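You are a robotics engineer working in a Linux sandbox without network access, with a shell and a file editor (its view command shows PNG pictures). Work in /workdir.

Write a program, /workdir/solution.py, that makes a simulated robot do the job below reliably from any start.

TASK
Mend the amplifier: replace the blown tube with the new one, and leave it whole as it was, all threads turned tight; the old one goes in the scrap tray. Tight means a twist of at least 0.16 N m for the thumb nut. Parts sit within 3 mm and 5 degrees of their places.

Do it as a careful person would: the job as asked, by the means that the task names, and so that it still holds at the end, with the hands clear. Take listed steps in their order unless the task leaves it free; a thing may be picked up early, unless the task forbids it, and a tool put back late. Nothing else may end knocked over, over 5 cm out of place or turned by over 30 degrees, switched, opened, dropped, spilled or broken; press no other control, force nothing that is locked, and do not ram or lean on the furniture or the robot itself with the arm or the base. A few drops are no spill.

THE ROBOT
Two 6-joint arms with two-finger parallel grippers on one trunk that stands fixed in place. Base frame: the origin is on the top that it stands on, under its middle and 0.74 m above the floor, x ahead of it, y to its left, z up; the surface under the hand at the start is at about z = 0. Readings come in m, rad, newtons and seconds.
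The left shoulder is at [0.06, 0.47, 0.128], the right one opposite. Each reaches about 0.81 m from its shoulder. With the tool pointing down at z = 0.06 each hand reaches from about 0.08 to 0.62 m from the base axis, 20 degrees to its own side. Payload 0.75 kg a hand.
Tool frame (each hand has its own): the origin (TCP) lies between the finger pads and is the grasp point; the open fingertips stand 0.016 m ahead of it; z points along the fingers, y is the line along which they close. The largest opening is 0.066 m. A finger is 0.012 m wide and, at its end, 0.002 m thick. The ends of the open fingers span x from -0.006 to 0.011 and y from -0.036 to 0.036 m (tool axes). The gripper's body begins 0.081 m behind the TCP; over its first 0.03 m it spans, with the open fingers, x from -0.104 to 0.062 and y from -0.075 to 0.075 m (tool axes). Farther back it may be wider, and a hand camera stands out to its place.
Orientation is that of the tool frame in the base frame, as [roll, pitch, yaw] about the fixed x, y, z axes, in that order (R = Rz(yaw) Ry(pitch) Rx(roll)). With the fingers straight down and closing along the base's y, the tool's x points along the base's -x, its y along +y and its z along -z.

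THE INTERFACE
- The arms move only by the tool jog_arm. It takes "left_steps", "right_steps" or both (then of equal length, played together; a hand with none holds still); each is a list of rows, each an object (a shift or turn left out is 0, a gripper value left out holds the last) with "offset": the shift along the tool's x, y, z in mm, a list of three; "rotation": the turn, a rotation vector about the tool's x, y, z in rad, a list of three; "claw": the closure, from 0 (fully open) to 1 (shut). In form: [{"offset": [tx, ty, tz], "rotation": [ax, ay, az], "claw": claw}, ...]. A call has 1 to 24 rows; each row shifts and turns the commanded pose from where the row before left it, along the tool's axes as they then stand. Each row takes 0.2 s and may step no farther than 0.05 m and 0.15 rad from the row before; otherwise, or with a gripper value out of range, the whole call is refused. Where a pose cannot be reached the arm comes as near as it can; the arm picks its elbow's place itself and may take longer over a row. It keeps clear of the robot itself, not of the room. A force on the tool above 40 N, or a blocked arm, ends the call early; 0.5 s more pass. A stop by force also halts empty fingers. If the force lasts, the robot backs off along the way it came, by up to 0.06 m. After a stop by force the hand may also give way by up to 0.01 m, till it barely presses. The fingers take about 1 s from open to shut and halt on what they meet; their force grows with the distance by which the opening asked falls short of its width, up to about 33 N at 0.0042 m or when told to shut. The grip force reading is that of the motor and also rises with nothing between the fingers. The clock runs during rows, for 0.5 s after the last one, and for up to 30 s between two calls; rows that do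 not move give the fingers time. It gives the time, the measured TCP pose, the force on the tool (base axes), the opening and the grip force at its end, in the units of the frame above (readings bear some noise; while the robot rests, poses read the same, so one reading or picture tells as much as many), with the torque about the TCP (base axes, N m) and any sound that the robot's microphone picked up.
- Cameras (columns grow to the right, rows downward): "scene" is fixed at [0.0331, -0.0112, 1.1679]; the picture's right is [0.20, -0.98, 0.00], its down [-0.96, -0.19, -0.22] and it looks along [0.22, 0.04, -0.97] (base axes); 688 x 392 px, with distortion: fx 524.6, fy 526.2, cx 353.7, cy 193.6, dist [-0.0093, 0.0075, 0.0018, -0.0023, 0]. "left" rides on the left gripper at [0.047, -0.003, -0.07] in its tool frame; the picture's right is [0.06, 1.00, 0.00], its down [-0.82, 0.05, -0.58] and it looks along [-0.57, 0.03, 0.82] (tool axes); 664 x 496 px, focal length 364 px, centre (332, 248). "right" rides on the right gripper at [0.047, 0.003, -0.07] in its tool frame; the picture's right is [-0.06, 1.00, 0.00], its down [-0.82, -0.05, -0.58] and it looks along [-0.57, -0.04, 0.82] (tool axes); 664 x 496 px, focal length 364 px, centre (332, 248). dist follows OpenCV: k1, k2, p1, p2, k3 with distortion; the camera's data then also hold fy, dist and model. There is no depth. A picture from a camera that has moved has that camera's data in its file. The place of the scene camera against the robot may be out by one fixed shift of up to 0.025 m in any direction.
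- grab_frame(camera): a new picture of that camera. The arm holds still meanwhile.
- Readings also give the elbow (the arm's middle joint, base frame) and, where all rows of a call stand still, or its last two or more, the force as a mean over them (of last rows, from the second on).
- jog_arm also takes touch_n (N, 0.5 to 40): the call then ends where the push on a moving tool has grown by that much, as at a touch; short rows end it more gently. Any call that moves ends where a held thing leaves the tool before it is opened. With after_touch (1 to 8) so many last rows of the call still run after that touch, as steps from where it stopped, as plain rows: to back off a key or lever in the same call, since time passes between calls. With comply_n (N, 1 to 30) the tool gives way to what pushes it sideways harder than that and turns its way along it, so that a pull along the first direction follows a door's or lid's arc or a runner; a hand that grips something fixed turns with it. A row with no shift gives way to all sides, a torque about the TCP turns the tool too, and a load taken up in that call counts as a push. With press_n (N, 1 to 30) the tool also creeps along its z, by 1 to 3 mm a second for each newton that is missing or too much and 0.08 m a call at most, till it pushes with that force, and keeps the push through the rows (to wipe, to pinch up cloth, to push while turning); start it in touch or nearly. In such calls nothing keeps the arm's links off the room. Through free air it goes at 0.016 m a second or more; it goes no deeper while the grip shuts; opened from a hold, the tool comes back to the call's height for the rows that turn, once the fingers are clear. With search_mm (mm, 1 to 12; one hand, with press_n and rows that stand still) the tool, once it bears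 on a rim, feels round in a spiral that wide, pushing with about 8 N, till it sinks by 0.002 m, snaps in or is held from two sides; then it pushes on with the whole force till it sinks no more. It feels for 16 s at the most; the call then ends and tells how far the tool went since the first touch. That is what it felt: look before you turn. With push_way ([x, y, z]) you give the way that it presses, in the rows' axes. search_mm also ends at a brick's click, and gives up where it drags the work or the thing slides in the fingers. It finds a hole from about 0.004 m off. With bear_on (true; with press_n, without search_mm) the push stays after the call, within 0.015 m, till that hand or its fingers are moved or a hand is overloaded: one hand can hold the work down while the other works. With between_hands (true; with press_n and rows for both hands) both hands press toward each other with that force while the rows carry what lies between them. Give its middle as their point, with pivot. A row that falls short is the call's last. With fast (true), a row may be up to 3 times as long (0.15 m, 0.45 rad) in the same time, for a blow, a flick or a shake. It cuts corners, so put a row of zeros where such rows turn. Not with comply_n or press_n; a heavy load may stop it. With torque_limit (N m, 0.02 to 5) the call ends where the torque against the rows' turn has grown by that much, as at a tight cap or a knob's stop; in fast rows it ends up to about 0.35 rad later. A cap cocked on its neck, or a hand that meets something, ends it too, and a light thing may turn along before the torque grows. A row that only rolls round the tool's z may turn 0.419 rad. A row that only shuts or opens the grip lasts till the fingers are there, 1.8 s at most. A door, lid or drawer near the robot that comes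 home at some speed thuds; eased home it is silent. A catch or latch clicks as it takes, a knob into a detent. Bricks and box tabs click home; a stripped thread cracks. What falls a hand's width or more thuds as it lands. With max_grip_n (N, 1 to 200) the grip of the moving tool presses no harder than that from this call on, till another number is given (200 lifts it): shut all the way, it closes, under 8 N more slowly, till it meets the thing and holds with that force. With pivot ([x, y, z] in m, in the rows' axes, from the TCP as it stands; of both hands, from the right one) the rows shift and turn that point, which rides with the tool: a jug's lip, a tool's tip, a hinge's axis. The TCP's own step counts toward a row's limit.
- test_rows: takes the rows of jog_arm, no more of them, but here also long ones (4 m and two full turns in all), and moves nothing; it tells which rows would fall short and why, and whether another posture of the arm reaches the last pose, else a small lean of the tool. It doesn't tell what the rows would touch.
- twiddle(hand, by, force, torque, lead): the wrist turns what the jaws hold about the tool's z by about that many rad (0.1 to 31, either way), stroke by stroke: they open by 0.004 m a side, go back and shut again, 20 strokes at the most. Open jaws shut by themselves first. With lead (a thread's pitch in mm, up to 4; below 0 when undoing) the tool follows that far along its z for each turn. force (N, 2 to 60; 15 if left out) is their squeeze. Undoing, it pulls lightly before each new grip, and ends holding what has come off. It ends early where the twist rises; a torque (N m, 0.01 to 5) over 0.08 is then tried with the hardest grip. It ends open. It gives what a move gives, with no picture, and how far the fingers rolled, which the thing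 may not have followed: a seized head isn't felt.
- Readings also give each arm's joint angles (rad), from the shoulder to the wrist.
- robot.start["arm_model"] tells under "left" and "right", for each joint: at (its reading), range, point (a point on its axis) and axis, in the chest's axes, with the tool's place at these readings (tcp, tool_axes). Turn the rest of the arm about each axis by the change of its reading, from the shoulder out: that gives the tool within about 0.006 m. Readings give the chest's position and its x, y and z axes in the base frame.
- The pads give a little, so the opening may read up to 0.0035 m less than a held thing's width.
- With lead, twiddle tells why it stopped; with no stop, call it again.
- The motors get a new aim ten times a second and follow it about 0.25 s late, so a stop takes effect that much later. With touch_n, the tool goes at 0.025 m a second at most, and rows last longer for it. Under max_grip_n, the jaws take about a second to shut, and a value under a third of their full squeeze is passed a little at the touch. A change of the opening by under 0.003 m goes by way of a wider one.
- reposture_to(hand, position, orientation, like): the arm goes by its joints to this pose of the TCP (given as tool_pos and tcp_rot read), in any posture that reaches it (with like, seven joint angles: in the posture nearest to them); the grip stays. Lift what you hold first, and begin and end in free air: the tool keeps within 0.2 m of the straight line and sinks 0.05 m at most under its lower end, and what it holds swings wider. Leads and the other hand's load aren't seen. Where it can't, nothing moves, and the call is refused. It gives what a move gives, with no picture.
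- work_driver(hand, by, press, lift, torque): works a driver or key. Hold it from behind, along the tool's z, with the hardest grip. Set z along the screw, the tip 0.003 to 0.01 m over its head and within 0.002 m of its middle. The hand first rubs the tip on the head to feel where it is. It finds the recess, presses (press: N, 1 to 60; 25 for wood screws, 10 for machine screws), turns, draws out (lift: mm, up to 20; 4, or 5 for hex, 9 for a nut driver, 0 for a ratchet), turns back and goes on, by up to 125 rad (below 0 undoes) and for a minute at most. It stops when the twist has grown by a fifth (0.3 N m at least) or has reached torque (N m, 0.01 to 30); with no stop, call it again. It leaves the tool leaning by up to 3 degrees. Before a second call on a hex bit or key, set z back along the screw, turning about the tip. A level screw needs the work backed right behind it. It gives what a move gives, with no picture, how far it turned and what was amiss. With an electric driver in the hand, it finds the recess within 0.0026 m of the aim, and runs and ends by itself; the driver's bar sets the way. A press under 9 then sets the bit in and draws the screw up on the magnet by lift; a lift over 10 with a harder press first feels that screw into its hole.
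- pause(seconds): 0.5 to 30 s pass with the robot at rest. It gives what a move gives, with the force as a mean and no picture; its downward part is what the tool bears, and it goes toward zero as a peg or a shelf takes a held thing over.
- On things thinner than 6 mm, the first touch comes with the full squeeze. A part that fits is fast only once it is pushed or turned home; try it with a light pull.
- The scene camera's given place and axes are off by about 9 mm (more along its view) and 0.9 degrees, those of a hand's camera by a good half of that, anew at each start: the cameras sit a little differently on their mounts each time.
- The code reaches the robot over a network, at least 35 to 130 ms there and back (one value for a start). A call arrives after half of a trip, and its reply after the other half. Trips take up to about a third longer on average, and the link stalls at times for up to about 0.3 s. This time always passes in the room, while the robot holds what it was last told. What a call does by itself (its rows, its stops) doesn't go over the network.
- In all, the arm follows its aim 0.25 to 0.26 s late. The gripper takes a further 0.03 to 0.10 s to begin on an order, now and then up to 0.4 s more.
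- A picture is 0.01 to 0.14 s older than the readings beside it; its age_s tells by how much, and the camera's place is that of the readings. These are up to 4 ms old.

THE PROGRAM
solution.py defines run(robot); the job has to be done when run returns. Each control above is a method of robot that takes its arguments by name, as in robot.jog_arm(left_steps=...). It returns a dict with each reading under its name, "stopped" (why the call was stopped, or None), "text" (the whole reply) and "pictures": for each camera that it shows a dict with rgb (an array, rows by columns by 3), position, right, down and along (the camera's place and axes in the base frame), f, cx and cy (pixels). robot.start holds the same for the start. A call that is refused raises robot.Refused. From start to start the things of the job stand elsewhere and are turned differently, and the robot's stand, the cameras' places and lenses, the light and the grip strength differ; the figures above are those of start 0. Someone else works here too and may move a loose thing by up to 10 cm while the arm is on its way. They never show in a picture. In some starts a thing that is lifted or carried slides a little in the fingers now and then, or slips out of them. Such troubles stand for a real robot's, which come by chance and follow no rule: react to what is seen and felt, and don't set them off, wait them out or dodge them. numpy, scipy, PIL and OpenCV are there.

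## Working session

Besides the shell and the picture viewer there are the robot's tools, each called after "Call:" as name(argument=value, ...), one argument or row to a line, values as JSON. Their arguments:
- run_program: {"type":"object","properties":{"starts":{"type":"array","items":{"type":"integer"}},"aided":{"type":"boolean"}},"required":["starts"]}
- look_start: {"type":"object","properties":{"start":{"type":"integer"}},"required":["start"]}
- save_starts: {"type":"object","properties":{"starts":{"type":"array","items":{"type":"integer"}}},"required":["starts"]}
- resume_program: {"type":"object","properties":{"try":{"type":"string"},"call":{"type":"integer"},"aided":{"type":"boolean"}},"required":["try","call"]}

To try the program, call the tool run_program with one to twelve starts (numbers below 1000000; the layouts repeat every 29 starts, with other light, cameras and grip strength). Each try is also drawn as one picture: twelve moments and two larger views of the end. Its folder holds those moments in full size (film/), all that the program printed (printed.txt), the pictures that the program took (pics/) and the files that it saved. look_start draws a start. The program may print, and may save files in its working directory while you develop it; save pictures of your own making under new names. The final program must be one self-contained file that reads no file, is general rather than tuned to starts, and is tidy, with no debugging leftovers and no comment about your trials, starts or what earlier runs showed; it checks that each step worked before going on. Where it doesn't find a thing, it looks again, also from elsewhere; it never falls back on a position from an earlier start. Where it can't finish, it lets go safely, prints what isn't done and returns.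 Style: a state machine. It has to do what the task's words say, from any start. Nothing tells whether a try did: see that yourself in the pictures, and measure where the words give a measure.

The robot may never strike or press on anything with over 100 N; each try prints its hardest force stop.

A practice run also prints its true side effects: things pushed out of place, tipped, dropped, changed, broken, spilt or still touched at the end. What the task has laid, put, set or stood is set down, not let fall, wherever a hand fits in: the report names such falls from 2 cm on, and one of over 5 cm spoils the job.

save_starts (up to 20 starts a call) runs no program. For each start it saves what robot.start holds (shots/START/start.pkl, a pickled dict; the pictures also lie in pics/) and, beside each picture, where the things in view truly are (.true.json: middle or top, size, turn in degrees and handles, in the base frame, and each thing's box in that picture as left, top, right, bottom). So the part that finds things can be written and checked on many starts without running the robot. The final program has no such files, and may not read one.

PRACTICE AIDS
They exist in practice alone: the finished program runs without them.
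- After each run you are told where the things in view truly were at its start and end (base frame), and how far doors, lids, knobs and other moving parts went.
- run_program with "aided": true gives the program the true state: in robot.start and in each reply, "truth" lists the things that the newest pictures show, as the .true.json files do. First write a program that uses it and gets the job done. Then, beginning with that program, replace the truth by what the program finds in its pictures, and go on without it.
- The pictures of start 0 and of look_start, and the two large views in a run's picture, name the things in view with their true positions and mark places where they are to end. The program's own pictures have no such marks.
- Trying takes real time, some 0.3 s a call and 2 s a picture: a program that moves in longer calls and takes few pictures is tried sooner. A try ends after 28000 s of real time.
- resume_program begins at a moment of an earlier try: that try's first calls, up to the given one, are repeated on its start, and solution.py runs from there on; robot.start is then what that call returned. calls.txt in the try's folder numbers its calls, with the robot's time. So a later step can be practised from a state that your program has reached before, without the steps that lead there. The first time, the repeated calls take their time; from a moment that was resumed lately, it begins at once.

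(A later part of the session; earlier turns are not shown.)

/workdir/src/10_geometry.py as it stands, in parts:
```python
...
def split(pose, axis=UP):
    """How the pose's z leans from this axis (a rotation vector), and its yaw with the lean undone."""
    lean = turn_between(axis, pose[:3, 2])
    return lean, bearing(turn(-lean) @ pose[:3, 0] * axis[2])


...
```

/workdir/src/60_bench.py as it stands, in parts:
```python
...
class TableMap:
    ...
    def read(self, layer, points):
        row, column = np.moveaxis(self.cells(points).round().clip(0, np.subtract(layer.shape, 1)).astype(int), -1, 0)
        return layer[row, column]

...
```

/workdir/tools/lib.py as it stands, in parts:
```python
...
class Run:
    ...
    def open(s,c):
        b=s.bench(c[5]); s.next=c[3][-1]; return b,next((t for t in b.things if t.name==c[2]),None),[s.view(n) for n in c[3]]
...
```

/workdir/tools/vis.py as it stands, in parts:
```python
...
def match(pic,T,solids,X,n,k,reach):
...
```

Call:
run_program(
  starts=[209,334,311,340,304,357,301,303,306,316],
  aided=true,
)

```text
start 209: the program ran to its end; ended at 1042 s after 473 calls; force stops 0; side effects: none; picture: runs/029_start209/film.png
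truly, at the start (base frame, m): tube cage middle [0.247, -0.08, 0.123], turned -90.0 degrees; rectifier tube middle [0.247, -0.136, 0.102], turned -90.0 degrees; new tube middle [0.115, 0.267, 0.043], turned -148.0 degrees; thumb nut middle [0.247, 0.046, 0.068], turned -90.0 degrees; thumb nut middle [0.247, -0.206, 0.068], turned -90.0 degrees; blown tube middle [0.247, -0.08, 0.102], turned -90.0 degrees; scrap tray inside top [0.342, 0.155, 0.004], turned -90.0 degrees; tube amplifier middle [0.281, -0.08, 0.062], turned -90.0 degrees; tube rest middle [0.197, 0.145, 0.01], turned -90.0 degrees; scrap tray middle [0.342, 0.155, 0.016], turned -90.0 degrees; amplifier leaflet middle [0.537, -0.194, 0.133], turned -91.0 degrees
truly, at the end (base frame, m): tube cage middle [0.132, -0.054, 0.065], turned -90.0 degrees; rectifier tube middle [0.247, -0.136, 0.102], turned -90.0 degrees; new tube middle [0.114, 0.079, 0.016], turned 79.0 degrees; thumb nut middle [0.283, 0.044, 0.066], turned -66.0 degrees; thumb nut middle [0.283, -0.204, 0.066], turned -68.0 degrees; blown tube middle [0.338, 0.154, 0.02], turned -72.0 degrees; scrap tray inside top [0.342, 0.155, 0.004], turned -90.0 degrees; tuner washer middle [0.288, 0.505, 0.016], turned 90.0 degrees; tuner washer middle [0.288, 0.545, 0.016], turned 90.0 degrees; tuner nut middle [0.326, 0.505, 0.012], turned 90.0 degrees; tuner nut middle [0.326, 0.545, 0.012], turned 90.0 degrees; peg board middle [0.307, 0.565, 0.01], turned -90.0 degrees; gold pole piece middle [0.249, -0.666, 0.017], turned 90.0 degrees; silver pole piece middle [0.285, -0.666, 0.017], turned 90.0 degrees; bass neck middle [0.417, 0.566, 0.016], turned -90.0 degrees; bass tuner middle [0.315, 0.687, 0.027], turned -90.0 degrees
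Stopped because the step pick keeps failing.
Not done: fitting the new tube.
Not done: fitting the cage.
Not done: fitting the right thumb nut.
Not done: fitting the left thumb nut.

start 334: the program ran to its end; ended at 969 s after 513 calls; force stops 1, the hardest at 43 N; side effects: none; picture: runs/029_start334/film.png
truly, at the start (base frame, m): tube cage middle [0.247, -0.08, 0.123], turned -90.0 degrees; new tube middle [0.136, 0.22, 0.043], turned -58.0 degrees; thumb nut middle [0.247, 0.046, 0.068], turned -90.0 degrees; thumb nut middle [0.247, -0.206, 0.068], turned -90.0 degrees; blown tube middle [0.247, -0.08, 0.102], turned -90.0 degrees; scrap tray inside top [0.342, 0.155, 0.004], turned -90.0 degrees; tube amplifier middle [0.281, -0.08, 0.062], turned -90.0 degrees; tuner washer middle [0.288, 0.505, 0.016], turned 90.0 degrees; tuner nut middle [0.326, 0.505, 0.012], turned 90.0 degrees; tuner washer middle [0.288, 0.545, 0.016], turned 90.0 degrees; tuner nut middle [0.326, 0.545, 0.012], turned 90.0 degrees; peg board middle [0.307, 0.565, 0.01], turned -90.0 degrees; bass neck middle [0.417, 0.566, 0.016], turned -90.0 degrees; amplifier leaflet middle [0.541, -0.191, 0.133], turned -83.0 degrees; bass tuner middle [0.315, 0.687, 0.027], turned -90.0 degrees; bass neck leaflet middle [0.59, 0.56, 0.133], turned -90.0 degrees
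truly, at the end (base frame, m): tube cage middle [0.246, -0.08, 0.123], turned -90.0 degrees; rectifier tube middle [0.247, -0.136, 0.102], turned -90.0 degrees; new tube middle [0.247, -0.08, 0.102], turned -90.0 degrees; thumb nut middle [0.247, 0.046, 0.067], turned -122.0 degrees; thumb nut middle [0.247, -0.206, 0.067], turned -111.0 degrees; blown tube middle [0.321, 0.149, 0.02], turned -58.0 degrees; scrap tray inside top [0.342, 0.155, 0.004], turned -90.0 degrees; tuner washer middle [0.288, 0.505, 0.016], turned 90.0 degrees; tuner washer middle [0.288, 0.545, 0.016], turned 90.0 degrees; tuner nut middle [0.326, 0.505, 0.012], turned 90.0 degrees; tuner nut middle [0.326, 0.545, 0.012], turned 90.0 degrees; peg board middle [0.307, 0.565, 0.01], turned -90.0 degrees; gold pole piece middle [0.249, -0.666, 0.017], turned 90.0 degrees; silver pole piece middle [0.285, -0.666, 0.017], turned 90.0 degrees; bass neck middle [0.417, 0.566, 0.016], turned -90.0 degrees; bass tuner middle [0.315, 0.687, 0.027], turned -90.0 degrees
The amplifier is mended and the blown tube is in the scrap tray.

start 311: the program ran to its end; ended at 755 s after 392 calls; force stops 0; side effects: amp rest was pushed out of place; picture: runs/029_start311/film.png
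truly, at the start (base frame, m): tube cage middle [0.247, -0.08, 0.123], turned -90.0 degrees; rectifier tube middle [0.247, -0.136, 0.102], turned -90.0 degrees; new tube middle [0.212, 0.268, 0.043], turned -105.0 degrees; thumb nut middle [0.247, 0.046, 0.068], turned -90.0 degrees; thumb nut middle [0.247, -0.206, 0.068], turned -90.0 degrees; blown tube middle [0.247, -0.08, 0.102], turned -90.0 degrees; scrap tray inside top [0.342, 0.155, 0.004], turned -90.0 degrees; tube amplifier middle [0.281, -0.08, 0.062], turned -90.0 degrees; tuner washer middle [0.288, 0.505, 0.016], turned 90.0 degrees; tuner nut middle [0.326, 0.505, 0.012], turned 90.0 degrees; tuner washer middle [0.288, 0.545, 0.016], turned 90.0 degrees; tuner nut middle [0.326, 0.545, 0.012], turned 90.0 degrees; peg board middle [0.307, 0.565, 0.01], turned -90.0 degrees; bass neck middle [0.417, 0.566, 0.016], turned -90.0 degrees; amplifier leaflet middle [0.53, -0.125, 0.133], turned -97.0 degrees; bass tuner middle [0.315, 0.687, 0.027], turned -90.0 degrees
truly, at the end (base frame, m): tube cage middle [0.074, -0.133, 0.065], turned -120.0 degrees; rectifier tube middle [0.247, -0.136, 0.102], turned -90.0 degrees; new tube middle [0.289, 0.092, 0.058], turned 172.0 degrees; thumb nut middle [0.285, 0.033, 0.066], turned -66.0 degrees; thumb nut middle [0.282, -0.207, 0.066], turned -71.0 degrees; blown tube middle [0.356, 0.158, 0.02], turned -75.0 degrees; tuner washer middle [0.288, 0.505, 0.016], turned 90.0 degrees; tuner nut middle [0.326, 0.505, 0.012], turned 90.0 degrees; tuner nut middle [0.326, 0.545, 0.012], turned 90.0 degrees; peg board middle [0.307, 0.565, 0.01], turned -90.0 degrees; gold pole piece middle [0.249, -0.666, 0.017], turned 90.0 degrees; silver pole piece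 middle [0.285, -0.666, 0.017], turned 90.0 degrees; bass neck middle [0.417, 0.566, 0.016], turned -90.0 degrees; pole holder middle [0.267, -0.73, 0.007], turned -90.0 degrees; cream bobbin middle [0.372, -0.74, 0.007], turned -90.0 degrees; bass neck leaflet middle [0.59, 0.56, 0.133], turned -90.0 degrees
Stopped because the step recover keeps failing.
Not done: fitting the new tube.
Not done: fitting the cage.
Not done: fitting the right thumb nut.
Not done: fitting the left thumb nut.

start 340: the program ran to its end; ended at 1286 s after 690 calls; force stops 0; side effects: none; picture: runs/029_start340/film.png
truly, at the start (base frame, m): tube cage middle [0.247, -0.08, 0.123], turned -90.0 degrees; rectifier tube middle [0.247, -0.136, 0.102], turned -90.0 degrees; new tube middle [0.212, 0.268, 0.043], turned -105.0 degrees; thumb nut middle [0.247, 0.046, 0.068], turned -90.0 degrees; thumb nut middle [0.247, -0.206, 0.068], turned -90.0 degrees; blown tube middle [0.247, -0.08, 0.102], turned -90.0 degrees; scrap tray inside top [0.342, 0.155, 0.004], turned -90.0 degrees; tube amplifier middle [0.281, -0.08, 0.062], turned -90.0 degrees; tube rest middle [0.197, 0.145, 0.01], turned -90.0 degrees; scrap tray middle [0.342, 0.155, 0.016], turned -90.0 degrees; amplifier leaflet middle [0.53, -0.125, 0.133], turned -97.0 degrees
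truly, at the end (base frame, m): tube cage middle [0.248, -0.08, 0.123], turned -90.0 degrees; rectifier tube middle [0.247, -0.136, 0.102], turned -90.0 degrees; new tube middle [0.247, -0.08, 0.102], turned -86.0 degrees; thumb nut middle [0.247, 0.046, 0.067], turned -126.0 degrees; thumb nut middle [0.247, -0.206, 0.067], turned -113.0 degrees; blown tube middle [0.321, 0.153, 0.02], turned -75.0 degrees; tuner washer middle [0.288, 0.505, 0.016], turned 90.0 degrees; tuner washer middle [0.288, 0.545, 0.016], turned 90.0 degrees; tuner nut middle [0.326, 0.505, 0.012], turned 90.0 degrees; tuner nut middle [0.326, 0.545, 0.012], turned 90.0 degrees; peg board middle [0.307, 0.565, 0.01], turned -90.0 degrees; gold pole piece middle [0.249, -0.666, 0.017], turned 90.0 degrees; silver pole piece middle [0.285, -0.666, 0.017], turned 90.0 degrees; bass neck middle [0.417, 0.566, 0.016], turned -90.0 degrees; bass tuner middle [0.315, 0.687, 0.027], turned -90.0 degrees; pole holder middle [0.267, -0.73, 0.007], turned -90.0 degrees
The amplifier is mended and the blown tube is in the scrap tray.

start 304: the program ran to its end; ended at 561 s after 269 calls; force stops 0; side effects: none; picture: runs/029_start304/film.png
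truly, at the start (base frame, m): tube cage middle [0.247, -0.08, 0.123], turned -90.0 degrees; rectifier tube middle [0.247, -0.136, 0.102], turned -90.0 degrees; new tube middle [0.137, -0.112, 0.043], turned 132.0 degrees; thumb nut middle [0.247, 0.046, 0.068], turned -90.0 degrees; thumb nut middle [0.247, -0.206, 0.068], turned -90.0 degrees; blown tube middle [0.247, -0.08, 0.102], turned -90.0 degrees; scrap tray inside top [0.342, 0.155, 0.004], turned -90.0 degrees; tuner washer middle [0.288, 0.505, 0.016], turned 90.0 degrees; tube amplifier middle [0.281, -0.08, 0.062], turned -90.0 degrees; tuner nut middle [0.326, 0.505, 0.012], turned 90.0 degrees; tuner washer middle [0.288, 0.545, 0.016], turned 90.0 degrees; tuner nut middle [0.326, 0.545, 0.012], turned 90.0 degrees; peg board middle [0.307, 0.565, 0.01], turned -90.0 degrees; bass neck middle [0.417, 0.566, 0.016], turned -90.0 degrees; amplifier leaflet middle [0.553, -0.249, 0.133], turned -91.0 degrees; bass tuner middle [0.315, 0.687, 0.027], turned -90.0 degrees
truly, at the end (base frame, m): tube cage middle [0.043, -0.205, 0.065], turned -29.0 degrees; rectifier tube middle [0.247, -0.136, 0.102], turned -90.0 degrees; new tube middle [0.137, -0.112, 0.043], turned 132.0 degrees; thumb nut middle [0.286, 0.047, 0.066], turned -66.0 degrees; thumb nut middle [0.287, -0.206, 0.066], turned -84.0 degrees; blown tube middle [0.297, -0.061, 0.074], turned -68.0 degrees; scrap tray inside top [0.342, 0.155, 0.004], turned -90.0 degrees; tuner nut middle [0.326, 0.505, 0.012], turned 90.0 degrees; tuner nut middle [0.326, 0.545, 0.012], turned 90.0 degrees; peg board middle [0.307, 0.565, 0.01], turned -90.0 degrees; gold pole piece middle [0.249, -0.666, 0.017], turned 90.0 degrees; silver pole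 piece middle [0.285, -0.666, 0.017], turned 90.0 degrees; bass neck middle [0.417, 0.566, 0.016], turned -90.0 degrees; bass tuner middle [0.315, 0.687, 0.027], turned -90.0 degrees; pole holder middle [0.267, -0.73, 0.007], turned -90.0 degrees; bass tuner middle [0.315, 0.741, 0.027], turned -90.0 degrees
Stopped because the step pick keeps failing.
Not done: scrapping the blown tube.
Not done: fitting the new tube.
Not done: fitting the cage.
Not done: fitting the right thumb nut.
Not done: fitting the left thumb nut.

start 357: the program ran to its end; ended at 1085 s after 572 calls; force stops 0; side effects: none; picture: runs/029_start357/film.png
truly, at the start (base frame, m): tube cage middle [0.147, -0.08, 0.123], turned -90.0 degrees; rectifier tube middle [0.147, -0.136, 0.102], turned -90.0 degrees; new tube middle [0.137, 0.238, 0.043], turned -156.0 degrees; thumb nut middle [0.147, 0.046, 0.068], turned -90.0 degrees; thumb nut middle [0.147, -0.206, 0.068], turned -90.0 degrees; blown tube middle [0.147, -0.08, 0.102], turned -90.0 degrees; scrap tray inside top [0.242, 0.155, 0.004], turned -90.0 degrees; tube amplifier middle [0.181, -0.08, 0.062], turned -90.0 degrees; amplifier leaflet middle [0.443, -0.205, 0.133], turned -101.0 degrees; bass neck leaflet middle [0.49, 0.56, 0.133], turned -90.0 degrees; tuner nut middle [0.226, 0.505, 0.012], turned 90.0 degrees; tuner nut middle [0.226, 0.545, 0.012], turned 90.0 degrees; tuner washer middle [0.188, 0.505, 0.016], turned 90.0 degrees; bass neck middle [0.317, 0.566, 0.016], turned -90.0 degrees; tuner washer middle [0.188, 0.545, 0.016], turned 90.0 degrees; peg board middle [0.207, 0.565, 0.01], turned -90.0 degrees
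truly, at the end (base frame, m): tube cage middle [0.147, -0.08, 0.123], turned -90.0 degrees; rectifier tube middle [0.147, -0.136, 0.103], turned -91.0 degrees; new tube middle [0.147, -0.08, 0.102], turned -90.0 degrees; thumb nut middle [0.147, 0.046, 0.067], turned -119.0 degrees; thumb nut middle [0.147, -0.206, 0.067], turned -111.0 degrees; blown tube middle [0.264, 0.17, 0.02], turned -74.0 degrees; scrap tray inside top [0.243, 0.155, 0.004], turned -90.0 degrees; tuner washer middle [0.188, 0.505, 0.016], turned 90.0 degrees; tuner nut middle [0.226, 0.505, 0.012], turned 90.0 degrees; tuner washer middle [0.188, 0.545, 0.016], turned 90.0 degrees; tuner nut middle [0.226, 0.545, 0.012], turned 90.0 degrees; peg board middle [0.207, 0.565, 0.01], turned -90.0 degrees; bass neck middle [0.317, 0.566, 0.016], turned -90.0 degrees; silver pole piece middle [0.185, -0.666, 0.017], turned 90.0 degrees; gold pole piece middle [0.149, -0.666, 0.017], turned 90.0 degrees; bass neck leaflet middle [0.49, 0.56, 0.133], turned -90.0 degrees
The amplifier is mended and the blown tube is in the scrap tray.

start 301: the program ran to its end; ended at 1053 s after 542 calls; force stops 0; side effects: none; picture: runs/029_start301/film.png
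truly, at the start (base frame, m): tube cage middle [0.297, -0.23, 0.123], turned -90.0 degrees; rectifier tube middle [0.297, -0.286, 0.102], turned -90.0 degrees; new tube middle [0.082, -0.095, 0.043], turned 48.0 degrees; thumb nut middle [0.297, -0.104, 0.068], turned -90.0 degrees; thumb nut middle [0.297, -0.356, 0.068], turned -90.0 degrees; blown tube middle [0.297, -0.23, 0.102], turned -90.0 degrees; scrap tray inside top [0.392, 0.005, 0.004], turned -90.0 degrees; tube amplifier middle [0.331, -0.23, 0.062], turned -90.0 degrees; tuner washer middle [0.338, 0.395, 0.016], turned 90.0 degrees; bass tuner middle [0.365, 0.537, 0.027], turned -90.0 degrees; peg board middle [0.357, 0.415, 0.01], turned -90.0 degrees; tuner nut middle [0.376, 0.395, 0.012], turned 90.0 degrees; tuner washer middle [0.338, 0.355, 0.016], turned 90.0 degrees; bass tuner middle [0.365, 0.591, 0.027], turned -90.0 degrees; tuner nut middle [0.376, 0.355, 0.012], turned 90.0 degrees; bass neck middle [0.467, 0.416, 0.016], turned -90.0 degrees
truly, at the end (base frame, m): tube cage middle [0.298, -0.23, 0.123], turned -90.0 degrees; rectifier tube middle [0.297, -0.286, 0.102], turned -90.0 degrees; new tube middle [0.297, -0.23, 0.102], turned -88.0 degrees; thumb nut middle [0.297, -0.104, 0.067], turned -119.0 degrees; thumb nut middle [0.297, -0.356, 0.067], turned -93.0 degrees; blown tube middle [0.396, -0.001, 0.02], turned -88.0 degrees; scrap tray inside top [0.392, 0.005, 0.004], turned -90.0 degrees; peg board middle [0.357, 0.415, 0.01], turned -90.0 degrees; tube amplifier middle [0.331, -0.23, 0.062], turned -90.0 degrees; bass neck middle [0.467, 0.416, 0.016], turned -90.0 degrees; amplifier leaflet middle [0.585, -0.328, 0.133], turned -87.0 degrees; gold pole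 piece middle [0.299, -0.816, 0.017], turned 90.0 degrees; silver pole piece middle [0.335, -0.816, 0.017], turned 90.0 degrees
The amplifier is mended and the blown tube is in the scrap tray.

start 303: the program ran to its end; ended at 998 s after 542 calls; force stops 0; side effects: none; picture: runs/029_start303/film.png
truly, at the start (base frame, m): tube cage middle [0.147, -0.18, 0.123], turned -90.0 degrees; rectifier tube middle [0.147, -0.236, 0.102], turned -90.0 degrees; new tube middle [0.119, 0.187, 0.043], turned -25.0 degrees; thumb nut middle [0.147, -0.054, 0.068], turned -90.0 degrees; thumb nut middle [0.147, -0.306, 0.068], turned -90.0 degrees; blown tube middle [0.147, -0.18, 0.102], turned -90.0 degrees; scrap tray inside top [0.242, 0.055, 0.004], turned -90.0 degrees; bass neck leaflet middle [0.491, 0.46, 0.133], turned -90.0 degrees; bass neck middle [0.317, 0.466, 0.016], turned -90.0 degrees; tuner nut middle [0.226, 0.445, 0.012], turned 90.0 degrees; tuner nut middle [0.226, 0.405, 0.012], turned 90.0 degrees; tuner washer middle [0.188, 0.445, 0.016], turned 90.0 degrees; peg board middle [0.207, 0.465, 0.01], turned -90.0 degrees; tuner washer middle [0.188, 0.405, 0.016], turned 90.0 degrees; bass tuner middle [0.215, 0.587, 0.027], turned -90.0 degrees; bass tuner middle [0.215, 0.641, 0.027], turned -90.0 degrees
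truly, at the end (base frame, m): tube cage middle [0.147, -0.179, 0.123], turned -90.0 degrees; rectifier tube middle [0.147, -0.236, 0.102], turned -90.0 degrees; new tube middle [0.147, -0.18, 0.102], turned -89.0 degrees; thumb nut middle [0.147, -0.054, 0.067], turned -125.0 degrees; thumb nut middle [0.147, -0.306, 0.067], turned -111.0 degrees; blown tube middle [0.254, 0.037, 0.019], turned -99.0 degrees; scrap tray inside top [0.242, 0.055, 0.004], turned -90.0 degrees; tuner washer middle [0.188, 0.445, 0.016], turned 90.0 degrees; tuner nut middle [0.226, 0.445, 0.012], turned 90.0 degrees; tuner washer middle [0.188, 0.405, 0.016], turned 90.0 degrees; peg board middle [0.207, 0.465, 0.01], turned -90.0 degrees; tuner nut middle [0.226, 0.405, 0.012], turned 90.0 degrees; bass neck middle [0.317, 0.466, 0.016], turned -90.0 degrees; bass tuner middle [0.215, 0.587, 0.027], turned -90.0 degrees; bass tuner middle [0.215, 0.641, 0.027], turned -90.0 degrees; bass neck leaflet middle [0.491, 0.46, 0.133], turned -90.0 degrees
The amplifier is mended and the blown tube is in the scrap tray.

start 306: the program ran to its end; ended at 569 s after 275 calls; force stops 0; side effects: amp blown was dropped, not set down; picture: runs/029_start306/film.png
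truly, at the start (base frame, m): tube cage middle [0.197, -0.18, 0.123], turned -90.0 degrees; rectifier tube middle [0.197, -0.236, 0.102], turned -90.0 degrees; new tube middle [0.132, 0.146, 0.043], turned 164.0 degrees; thumb nut middle [0.197, -0.054, 0.068], turned -90.0 degrees; blown tube middle [0.197, -0.18, 0.102], turned -90.0 degrees; scrap tray inside top [0.292, 0.055, 0.004], turned -90.0 degrees; tuner nut middle [0.276, 0.445, 0.012], turned 90.0 degrees; tuner washer middle [0.238, 0.445, 0.016], turned 90.0 degrees; bass neck middle [0.367, 0.466, 0.016], turned -90.0 degrees; tuner nut middle [0.276, 0.405, 0.012], turned 90.0 degrees; tuner washer middle [0.238, 0.405, 0.016], turned 90.0 degrees; peg board middle [0.257, 0.465, 0.01], turned -90.0 degrees; amplifier leaflet middle [0.511, -0.302, 0.133], turned -84.0 degrees; bass neck leaflet middle [0.541, 0.46, 0.133], turned -90.0 degrees; bass tuner middle [0.265, 0.587, 0.027], turned -90.0 degrees; tube amplifier middle [0.231, -0.18, 0.062], turned -90.0 degrees
truly, at the end (base frame, m): tube cage middle [0.003, -0.237, 0.065], turned -120.0 degrees; rectifier tube middle [0.197, -0.236, 0.102], turned -90.0 degrees; new tube middle [0.132, 0.146, 0.043], turned 164.0 degrees; thumb nut middle [0.238, -0.06, 0.066], turned -68.0 degrees; thumb nut middle [0.233, -0.303, 0.066], turned -83.0 degrees; blown tube middle [0.254, -0.178, 0.073], turned -24.0 degrees; scrap tray inside top [0.292, 0.055, 0.004], turned -90.0 degrees; tuner washer middle [0.238, 0.405, 0.016], turned 90.0 degrees; peg board middle [0.257, 0.465, 0.01], turned -90.0 degrees; tuner nut middle [0.276, 0.405, 0.012], turned 90.0 degrees; bass neck middle [0.367, 0.466, 0.016], turned -90.0 degrees; bass neck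 leaflet middle [0.541, 0.46, 0.133], turned -90.0 degrees; tube amplifier middle [0.231, -0.18, 0.062], turned -90.0 degrees; amplifier leaflet middle [0.511, -0.302, 0.133], turned -84.0 degrees; silver pole piece middle [0.235, -0.766, 0.017], turned 90.0 degrees; pole holder middle [0.217, -0.83, 0.007], turned -90.0 degrees
Stopped because the step pick keeps failing.
Not done: scrapping the blown tube.
Not done: fitting the new tube.
Not done: fitting the cage.
Not done: fitting the right thumb nut.
Not done: fitting the left thumb nut.

start 316: the program ran to its end; ended at 604 s after 304 calls; force stops 3, the hardest at 41 N; side effects: none; picture: runs/029_start316/film.png
truly, at the start (base frame, m): tube cage middle [0.197, -0.18, 0.123], turned -90.0 degrees; rectifier tube middle [0.197, -0.236, 0.102], turned -90.0 degrees; new tube middle [0.287, 0.162, 0.043], turned 55.0 degrees; thumb nut middle [0.197, -0.054, 0.068], turned -90.0 degrees; thumb nut middle [0.197, -0.306, 0.068], turned -90.0 degrees; blown tube middle [0.197, -0.18, 0.102], turned -90.0 degrees; scrap tray inside top [0.292, 0.055, 0.004], turned -90.0 degrees; tuner nut middle [0.276, 0.445, 0.012], turned 90.0 degrees; tuner washer middle [0.238, 0.445, 0.016], turned 90.0 degrees; bass neck middle [0.367, 0.466, 0.016], turned -90.0 degrees; tuner nut middle [0.276, 0.405, 0.012], turned 90.0 degrees; tuner washer middle [0.238, 0.405, 0.016], turned 90.0 degrees; peg board middle [0.257, 0.465, 0.01], turned -90.0 degrees; bass neck leaflet middle [0.541, 0.46, 0.133], turned -90.0 degrees; amplifier leaflet middle [0.486, -0.228, 0.133], turned -92.0 degrees; bass tuner middle [0.265, 0.587, 0.027], turned -90.0 degrees
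truly, at the end (base frame, m): tube cage middle [0.08, -0.156, 0.065], turned -89.0 degrees; rectifier tube middle [0.197, -0.236, 0.102], turned -90.0 degrees; new tube middle [0.078, -0.018, 0.016], turned 4.0 degrees; thumb nut middle [0.237, -0.051, 0.066], turned -67.0 degrees; thumb nut middle [0.238, -0.294, 0.066], turned -82.0 degrees; blown tube middle [0.295, 0.06, 0.02], turned -91.0 degrees; scrap tray inside top [0.292, 0.055, 0.004], turned -90.0 degrees; tuner washer middle [0.238, 0.445, 0.016], turned 90.0 degrees; tuner washer middle [0.238, 0.405, 0.016], turned 90.0 degrees; tuner nut middle [0.276, 0.445, 0.012], turned 90.0 degrees; peg board middle [0.257, 0.465, 0.01], turned -90.0 degrees; tuner nut middle [0.276, 0.405, 0.012], turned 90.0 degrees; bass tuner middle [0.265, 0.587, 0.027], turned -90.0 degrees; bass neck middle [0.367, 0.466, 0.016], turned -90.0 degrees; bass tuner middle [0.265, 0.641, 0.027], turned -90.0 degrees; bass tuner middle [0.265, 0.695, 0.027], turned -90.0 degrees
Stopped because the step recover keeps failing.
Not done: fitting the new tube.
Not done: fitting the cage.
Not done: fitting the right thumb nut.
Not done: fitting the left thumb nut.
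```

```bash
cd /workdir; for s in 209 311 304 306 316 334 340; do echo "-- $s"; awk '/^===/{st=$2" "$3} /!!!/{print st,$0}' runs/029_start$s/dev.txt | sed 's/!!! //; s/TROUBLE//' | cut -c1-130 | uniq -f2 -c | head -9; done
```

```text
-- 209
      1 #149 pick INJECT drop blown tube
      1 #149 pick  injected, but still held
      1 #189 pick INJECT drop new tube
      1 #189 pick  injected, but still held
      1 #203 set_aside  the new tube left the fingers
     12 #223 pick  no hand can get at the new tube
      1 #469 pick  the step pick keeps failing
-- 311
      1 #139 pick INJECT drop blown tube
      1 #139 pick  injected, but still held
      6 #151 scrap  the blown tube cannot be made out in the hand
      1 #241 pick INJECT drop new tube
      1 #241 pick  injected, but still held
     14 #254 set_aside  the new tube cannot be made out in the hand
      1 #329 recover  the step recover keeps failing
-- 304
      1 #141 pick INJECT drop blown tube
      1 #141 pick  the blown tube left the fingers
     13 #162 pick  no hand can get at the blown tube
      1 #266 pick  the step pick keeps failing
-- 306
      1 #147 scrap INJECT drop blown tube
      1 #147 scrap  the blown tube left the fingers
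     13 #161 pick  no hand can get at the blown tube
      1 #271 pick  the step pick keeps failing
-- 316
      1 #167 pick INJECT drop new tube
      1 #167 pick  injected, but still held
      2 #179 set_aside  the left hand was stopped: stopped in row 4 (left hand): the force on the tool passed its limit at 40 N (the readi
      1 #194 set_aside  the left hand was stopped: stopped in row 5 (left hand): the force on the tool passed its limit at 41 N (the readi
     11 #209 hand_over  the hands cannot pass the new tube
      1 #232 recover  the step recover keeps failing
-- 334
      1 #150 scrap INJECT drop blown tube
      1 #150 scrap  the blown tube left the fingers
      1 #206 pick INJECT drop new tube
      1 #206 pick  injected, but still held
      1 #219 set_aside  the left hand was stopped: stopped in row 3 (left hand): the force on the tool passed its limit at 43 N (the readi
      1 #226 set_aside  the new tube left the fingers
-- 340
      1 #118 pick INJECT drop cage
      1 #118 pick  the cage left the fingers
      1 #177 pick INJECT drop blown tube
      1 #177 pick  injected, but still held
      3 #257 pick  no hand can get at the new tube
```

```bash
cd /workdir && ls runs/029_start311/film | tail -4; python - <<'E'
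import cv2,glob,numpy as np
I=[]
for s in (209,311,304,306,316):
    f=sorted(glob.glob(f'/workdir/runs/029_start{s}/fit*.jpg'),key=lambda p:int(p.split('fit')[-1][:-4]))
    import re
    n=re.findall(r'(?:locate|gauge) (?:new|blown) tube: ok f(\d+)',open(f'/workdir/runs/029_start{s}/dev.txt').read())[-1]
    im=cv2.imread(f'/workdir/runs/029_start{s}/fit{int(n):03d}.jpg')[:,-664:]; cv2.putText(im,str(s),(5,25),0,0.9,(0,255,255),2); I.append(cv2.resize(im,None,fx=.7,fy=.7,interpolation=cv2.INTER_AREA))
I.append(I[0]*0); cv2.imwrite('/workdir/view/a.png',np.vstack([np.hstack(I[:3]),np.hstack(I[3:])]))
E
```

```text
08_610s.png
09_648s.png
10_659s.png
11_755s.png
```

View /workdir/view/a.png

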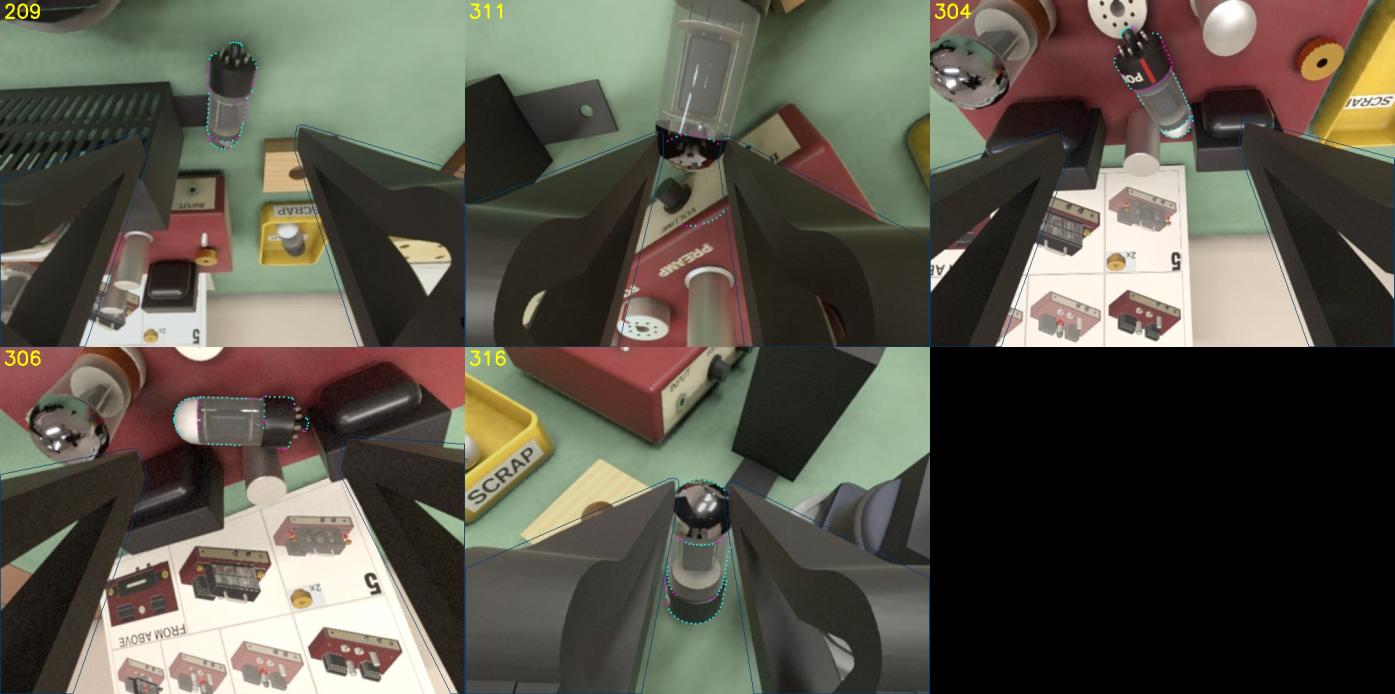

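```bash
cd /workdir && grep -E "gauge .* d([4-9]|[1-9][0-9])\.[0-9]mm" runs/02[45]_*/dev.txt | sed 's/runs\///; s/\/dev.txt//; s/ok f[0-9]*//' | cut -c1-170 | head -20; echo; tools/seg 029_start316 175 187 | cut -c1-185
```

```text
024_start149:#194   gauge new tube:  0.79/0.43 n49 of2 [-31.3 78.4 206.9][45.2 -0.3] yaw 89.6 d4.2mm 2.2deg unmarked TRUE-est[0.5 -2.5 0.3] yaw 146 tilt 46 (0.2s)
024_start153:#198   gauge new tube:  0.78/0.46 n67 of6 [-31.9 80.5 206.2][49.2 3.0] yaw -34.0 d7.4mm 4.5deg TRUE-est[0.8 -1.5 0.3] yaw -45 tilt 48 (0.7s)
024_start153:#204   gauge new tube:  0.89/0.63 n64 of1 [-28.2 76.3 203.6][41.9 -0.3] yaw -89.7 d5.4mm 4.8deg TRUE-est[-0.6 -0.2 -0.1] yaw -89 tilt 43 (0.1s)
024_start163:#131   gauge cage:  0.97/0.80 n37 of1 [-224.4 -157.8 7.6][-2.4 1.6] yaw -30.3 d6.3mm 2.9deg TRUE-est[-0.4 -3.9 -0.1] yaw -30 tilt 3 (0.1s)
024_start163:#204   gauge new tube:  0.72/0.52 n59 of6 [73.3 79.6 201.9][45.1 -0.4] yaw 64.4 d4.6mm 2.8deg TRUE-est[-1.0 2.3 -1.8] yaw 69 tilt 44 (1.0s)
024_start163:#250   gauge cage:  0.84/0.62 n59 of1 [-0.5 -3.5 161.5][-2.5 -0.1] yaw 0.3 d5.0mm 2.6deg TRUE-est[0.6 -0.3 -0.9] yaw 0 tilt 2 (0.2s)
024_start172:#196   gauge new tube:  0.83/0.46 n71 of1 [-28.9 86.4 194.3][45.4 2.2] yaw 80.4 d6.2mm 1.9deg TRUE-est[-0.6 -5.3 3.1] yaw 81 tilt 46 (0.5s)
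024_start173:#261   gauge cage:  1.00/0.86 n50 of1 [-128.9 -83.5 16.8][0.1 -0.3] yaw 0.2 d10.2mm 0.9deg TRUE-est[-0.8 -0.5 -0.3] yaw 0 tilt 0 (0.0s)
025_start143:#216   gauge new tube:  0.77/0.48 n41 of6 [-27.7 80.2 200.5][44.2 1.2] yaw 83.6 d5.0mm 2.9deg TRUE-est[-0.2 0.2 -0.8] yaw 83 tilt 44 (0.7s)
025_start150:#53   gauge left thumb nut:  1.00/0.70 n50 of1 [-0.0 125.5 88.5][-1.7 0.6] yaw -90.6 d4.8mm 1.4deg TRUE-est[0.9 -0.7 -0.0] yaw 22 tilt 2 (0.1s)
025_start219:#82   gauge left thumb nut:  0.82/0.71 n32 of2 [43.1 146.0 95.2][-59.1 73.8] yaw 10.9 d6.7mm 4.7deg TRUE-est[-1.9 -6.7 -4.6] yaw 39 tilt 90 (0.2s)
025_start219:#262   gauge cage:  1.00/0.84 n47 of1 [-209.9 -47.2 16.8][-0.4 0.1] yaw -29.9 d7.3mm 0.9deg TRUE-est[-1.2 -1.3 -0.3] yaw -30 tilt 0 (0.1s)
025_start219:#423   gauge left thumb nut:  0.74/0.45 n25 of6 [-0.4 129.6 71.1][18.2 1.4] yaw -134.6 d8.2mm 19.4deg TRUE-est[0.3 -3.3 -2.2] yaw 238 tilt 14 (0.5s)
025_start220:#252   gauge cage:  0.94/0.74 n77 of1 [-1.4 -3.4 160.6][-1.9 1.0] yaw 0.0 d4.2mm 1.7deg TRUE-est[0.2 0.2 -0.1] yaw 0 tilt 2 (0.1s)
025_start227:#127   gauge cage:  0.82/0.66 n27 of1 [0.9 6.8 163.7][2.7 -0.8] yaw -0.3 d8.1mm 3.2deg TRUE-est[-1.0 -5.7 -4.1] yaw 1 tilt 2 (0.1s)
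025_start227:#240   gauge new tube:  0.72/0.51 n50 of6 [1.9 -3.4 99.5][-1.2 -2.2] yaw -2.0 d5.6mm 3.1deg TRUE-est[0.8 0.5 3.9] yaw -2 tilt 1 (0.7s)
025_start227:#261   gauge new tube:  0.72/0.49 n50 of6 [-2.4 -1.3 80.0][-0.3 3.0] yaw -0.6 d8.1mm 3.1deg TRUE-est[0.1 0.1 -0.6] yaw -1 tilt 3 (0.7s)

#176 t392 l 2 | [284.7 158.4 93.9][0.2 -0.0] hd 143.6 F[-0 -1 0] Tz0.03 w23.8
!!! TROUBLE injected, but still held
=== #176 recover new tube
#177 t394 l 8 | [285.4 157.5 137.9][-0.1 -0.3] hd 143.7 F[2 -3 -0] Tz0.00 w23.8
#178 t395 r 1 | [215.3 -468.3 283.1][0.5 -1.5] hd -0.1 F[0 -0 1] Tz0.00 w39.5
#179   f124 take_in/align 0.81 n135 chi0.2
=== #179 set_aside new tube
#180   f125 take_in/align 0.81 n135 chi0.2
#181 t402 l 12 | [71.1 94.7 91.9][0.1 -1.0] hd 120.1 F[-1 2 -1] Tz-0.02 w23.8
#182 t403 l 4 | [76.1 83.4 91.7][-3.3 -0.8] hd 120.3 F[2 0 25] Tz0.00 w23.7
#183 t404 l 4 | [76.1 83.4 91.7][-3.3 -0.8] hd 120.8 F[0 0 6] Tz0.01 w23.7 stopped in row 4 (left hand): the force on the tool passed its limit at 40 N (the readings are from after the 
!!! TROUBLE the left hand was stopped: stopped in row 4 (left hand): the force on the tool passed its limit at 40 N (the readings are from after the stop)
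=== #183 recover new tube
#184 t407 l 8 | [75.1 84.0 127.9][-2.6 -0.7] hd 120.5 F[-1 -1 -1] Tz0.03 w23.7
#185 t408 r 1 | [215.7 -468.4 283.1][0.5 -1.6] hd -0.1 F[0 -0 -0] Tz-0.01 w39.5
#186   f126 take_in/align 0.81 n136 chi0.2
=== #186 set_aside new tube
#187   f127 take_in/align 0.80 n134 chi0.1
```

```bash
cd /workdir && for s in 357 301 303; do echo "-- $s"; awk '/^===/{st=$2" "$3} /!!!/{print st,$0}' runs/029_start$s/dev.txt | sed 's/!!! //; s/TROUBLE//' | cut -c1-130 | uniq -f2 -c | head -9; done; for s in 340 357 301 303; do grep -A14 "INJECT drop cage" runs/029_start$s/dev.txt | grep -m1 "locate cage" | cut -c1-170; done; python - <<'E'
import re,glob,numpy as np,collections
R=collections.defaultdict(list)
for f in glob.glob('/workdir/runs/02[459]_*/dev.txt'):
    st=''
    for l in open(f):
        if l.startswith('==='): st=l.split()[2]
        m=re.match(r'#(\d+) t\d+ (\w) jog \d+ \|.*F\[(\S+) (\S+) (\S+)\]',l)
        if m: R[st].append((round(float(np.linalg.norm([float(x) for x in m.groups()[2:]]))),f[14:-8].replace('_start',':')+'#'+m[1]))
for k,v in R.items():
    a=np.array([x[0] for x in v]); print(k,len(a),'>10:',(a>10).sum(),'>13:',(a>13).sum(),' '.join('%d@%s'%x for x in sorted(v)[::-1][:7] if x[0]>11))
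E
```

```text
-- 357
      1 #125 set_aside INJECT drop cage
      1 #125 set_aside  the cage left the fingers
      1 #164 pick  the hand does not get down to the cage
      1 #204 pick INJECT drop blown tube
      1 #204 pick  injected, but still held
      2 #216 scrap  the blown tube cannot be made out in the hand
-- 301
      1 #124 pick INJECT drop cage
      1 #124 pick  the cage left the fingers
      1 #224 plug_in INJECT drop new tube
      1 #224 plug_in  the new tube left the fingers
      1 #422 start_nut  the left hand was stopped: stopped in row 5 (left hand): the held thing left the tool; the commanded pose is now t
      1 #462 wind_nut  the left hand was stopped: stopped in row 15 (left hand): the held thing left the tool; the commanded pose is now t
      1 #490 tighten_nut  the left hand was stopped: stopped in row 3 (left hand): the held thing left the tool; the commanded pose is now
-- 303
      1 #142 pick INJECT drop blown tube
      1 #142 pick  injected, but still held
      1 #223 plug_in INJECT drop new tube
      1 #223 plug_in  the new tube left the fingers
      1 #349 pick  the right thumb nut cannot be made out in the hand
#140   locate cage: ok f69 0.79/0.61 n44 of7 [-15.9 5.2 58.1][0.0 -0.0] yaw 0.4 d49.3mm 1.3deg TRUE-est[1.9 -8.1 10.4] yaw 0 tilt 13 (0.6s)
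#138   locate cage: FAIL f72 0.56/0.45 n24 of7  (0.6s)
#141   locate cage: FAIL f65 0.97/0.70 n39 of7  (0.6s)
survey 398 >10: 2 >13: 0 
undo_nut 607 >10: 0 >13: 0 
lift_nut 386 >10: 1 >13: 0 
set_aside 1276 >10: 33 >13: 21 33@025:214#75 28@029:334#222 28@029:316#190 25@029:316#182 21@029:304#126 20@025:214#72 19@029:304#132
pick 1971 >10: 11 >13: 7 38@024:171#284 31@024:171#283 27@024:166#422 21@024:164#339 20@024:171#282 16@029:357#171 14@029:357#170
scrap 556 >10: 3 >13: 0 12@029:334#186
find 227 >10: 0 >13: 0 
hand_over 82 >10: 0 >13: 0 
plug_in 689 >10: 8 >13: 1 14@025:219#248 12@024:163#226 12@024:156#196 12@024:155#232
fit_cage 683 >10: 0 >13: 0 
start_nut 840 >10: 29 >13: 14 24@025:214#308 21@025:219#320 20@024:171#300 19@029:303#383 19@025:227#389 19@024:157#294 17@025:225#298
wind_nut 339 >10: 0 >13: 0 
tighten_nut 1956 >10: 0 >13: 0 
finish 27 >10: 0 >13: 0 
recover 477 >10: 2 >13: 1 16@029:357#173 12@029:301#469
```

```bash
cd /workdir && tools/seg 024_start171 277 287 | cut -c1-170; echo; tools/seg 024_start164 337 341 | cut -c1-170; echo; tools/seg 029_start304 124 134 | cut -c1-170; echo; tools/seg 025_start214 303 310 | cut -c1-170
```

```text
#277 t550 r 6 | [227.1 -300.9 235.7][15.6 -0.7] hd 90.7 F[2 2 2] Tz-0.01 w36.4
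#278 t552 r 6 | [230.4 -305.8 112.9][15.2 -0.2] hd 89.8 F[-1 -1 -0] Tz0.02 w36.4
#279 t553 r 1 | [230.1 -305.4 112.9][15.2 -0.1] hd 89.7 F[-2 -1 -1] Tz-0.03 w34.2
#280   f199 look/align 0.74 n105 chi0.8
#280   locate right nut: ok f200 0.94/0.79 n66 of1 [36.2 -116.6 57.5][0.0 -0.0] yaw 90.6 d0.2mm 0.6deg TRUE-est[-0.2 -0.4 1.0] yaw 25 tilt 0
#281 t555 r 4 | [226.1 -303.2 93.1][15.1 0.2] hd 89.6 F[-1 -0 2] Tz0.01 w34.2
#282 t556 r 4 | [224.9 -300.5 83.9][15.5 -0.3] hd 91.0 F[-11 -7 15] Tz-0.15 w32.4
#283 t558 r 3 | [225.2 -300.7 83.5][15.6 -0.4] hd 91.2 F[-18 -10 23] Tz-0.26 w31.7
#284 t559 r 3 | [225.6 -300.5 83.5][15.7 -0.5] hd 91.2 F[-23 -10 28] Tz-0.26 w31.0
#285 t560 r 2 g=200 | [228.3 -302.3 78.6][15.1 -0.1] hd 88.9 F[-8 -2 10] Tz0.06 w22.3
#286 t562 r 8 | [232.3 -306.5 90.5][13.9 0.2] hd 87.2 F[0 1 -1] Tz0.03 w22.3
#287 t564 r 4 | [232.5 -305.9 101.0][14.0 0.2] hd 87.5 F[-1 -0 -0] Tz0.02 w22.3

#337   f172 look/align 0.68 n84 chi0.4
#337   locate right nut: ok f173 0.86/0.64 n62 of1 [0.3 -126.0 60.2][-0.2 0.1] yaw 93.8 d0.3mm 0.7deg TRUE-est[0.7 -0.1 -0.7] yaw -21 tilt 0
=== #337 pick left nut
#338 t646 r 16 | [214.6 -471.1 279.0][0.5 -0.5] hd -0.3 F[-1 0 -2] Tz0.06 w34.2
#339 t649 l 15 | [335.7 2.9 110.1][-9.1 -10.4] hd -49.4 F[-8 19 6] Tz-0.91 w65.0
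#340 t650 l 1 | [333.0 -3.7 107.9][-10.0 -10.8] hd -46.4 F[-2 5 -1] Tz-0.01 w33.8
#341   f174 look/align 0.69 n92 chi0.6
#341   locate left nut: ok f175 0.94/0.82 n68 of1 [38.5 126.4 57.5][-0.0 0.0] yaw -90.7 d0.4mm 0.3deg TRUE-est[0.5 0.6 1.0] yaw 25 tilt 0

#124 t307 r 8 | [48.6 -204.3 149.3][-4.1 1.7] hd 149.6 F[0 -1 -2] Tz0.00 w9.2
#125 t308 r 4 | [48.5 -205.6 137.7][-3.4 1.7] hd 149.5 F[1 -3 15] Tz-0.02 w9.2
#126 t309 r 3 | [47.6 -204.9 135.2][-3.3 1.4] hd 149.6 F[2 -6 20] Tz-0.07 w9.2
#127 t310 r 3 | [46.7 -205.0 131.8][-3.4 1.5] hd 150.0 F[3 -3 18] Tz-0.09 w9.2
#128 t312 r 3 | [46.7 -205.0 131.8][-3.4 1.5] hd 150.0 F[4 -3 17] Tz-0.09 w9.2
#129   f60 take_in/align 0.00 n0 chi0.0
#129   gauge cage: ok f61 0.94/0.80 n44 of1 [-202.4 -128.5 -0.0][-0.4 0.5] yaw 59.6 d8.2mm 1.1deg TRUE-est[0.9 1.0 -0.4] yaw 60 tilt 0
#130 t314 r 5 | [42.5 -205.8 132.3][-3.5 1.3] hd 151.1 F[-0 3 5] Tz-0.06 w9.2
#131 t315 r 3 | [42.5 -206.2 132.0][-3.3 1.3] hd 151.0 F[-0 0 7] Tz-0.05 w9.2
#132 t316 r 4 | [42.5 -206.3 131.3][-2.9 1.3] hd 150.8 F[-0 -2 19] Tz-0.08 w9.2
#133 t318 r 4 | [42.3 -206.0 129.1][-3.0 1.4] hd 151.0 F[0 -2 18] Tz-0.05 w9.2
#134 t319 r 4 | [42.5 -206.4 124.2][-3.3 1.5] hd 151.0 F[-0 0 13] Tz-0.05 w6.7

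#303 t564 r 4 | [298.2 -357.0 95.8][15.2 -0.8] hd 89.7 F[1 0 0] Tz0.05 w22.1
#304 t566 r 4 | [296.9 -355.6 91.1][15.1 -0.5] hd 89.9 F[-0 1 0] Tz0.02 w22.1
#305 t567 r 4 | [298.1 -356.0 90.3][15.3 -0.8] hd 89.9 F[-3 -1 4] Tz0.00 w22.1
#306 t569 r 4 | [297.5 -356.6 86.9][15.1 -0.4] hd 89.6 F[-3 -0 2] Tz0.03 w22.1
#307 t570 r 4 | [296.8 -356.8 86.3][15.1 -0.3] hd 89.7 F[-4 -4 11] Tz0.01 w22.1
#308 t572 r 4 | [297.5 -356.9 86.5][15.2 -0.7] hd 89.5 F[-10 -6 21] Tz0.07 w22.1
#309 t572 r 1 | [297.5 -356.6 86.6][15.3 -0.7] hd 89.5 F[-2 -1 4] Tz-0.04 w22.1
#310   f159 look/align 0.93 n101 chi1.0
#310   gauge right nut: ok f160 0.94/0.40 n44 of1 [-0.1 -125.6 65.3][0.3 0.2] yaw 89.6 d0.2mm 0.3deg TRUE-est[1.0 -0.3 1.2] yaw 22 tilt 0
```

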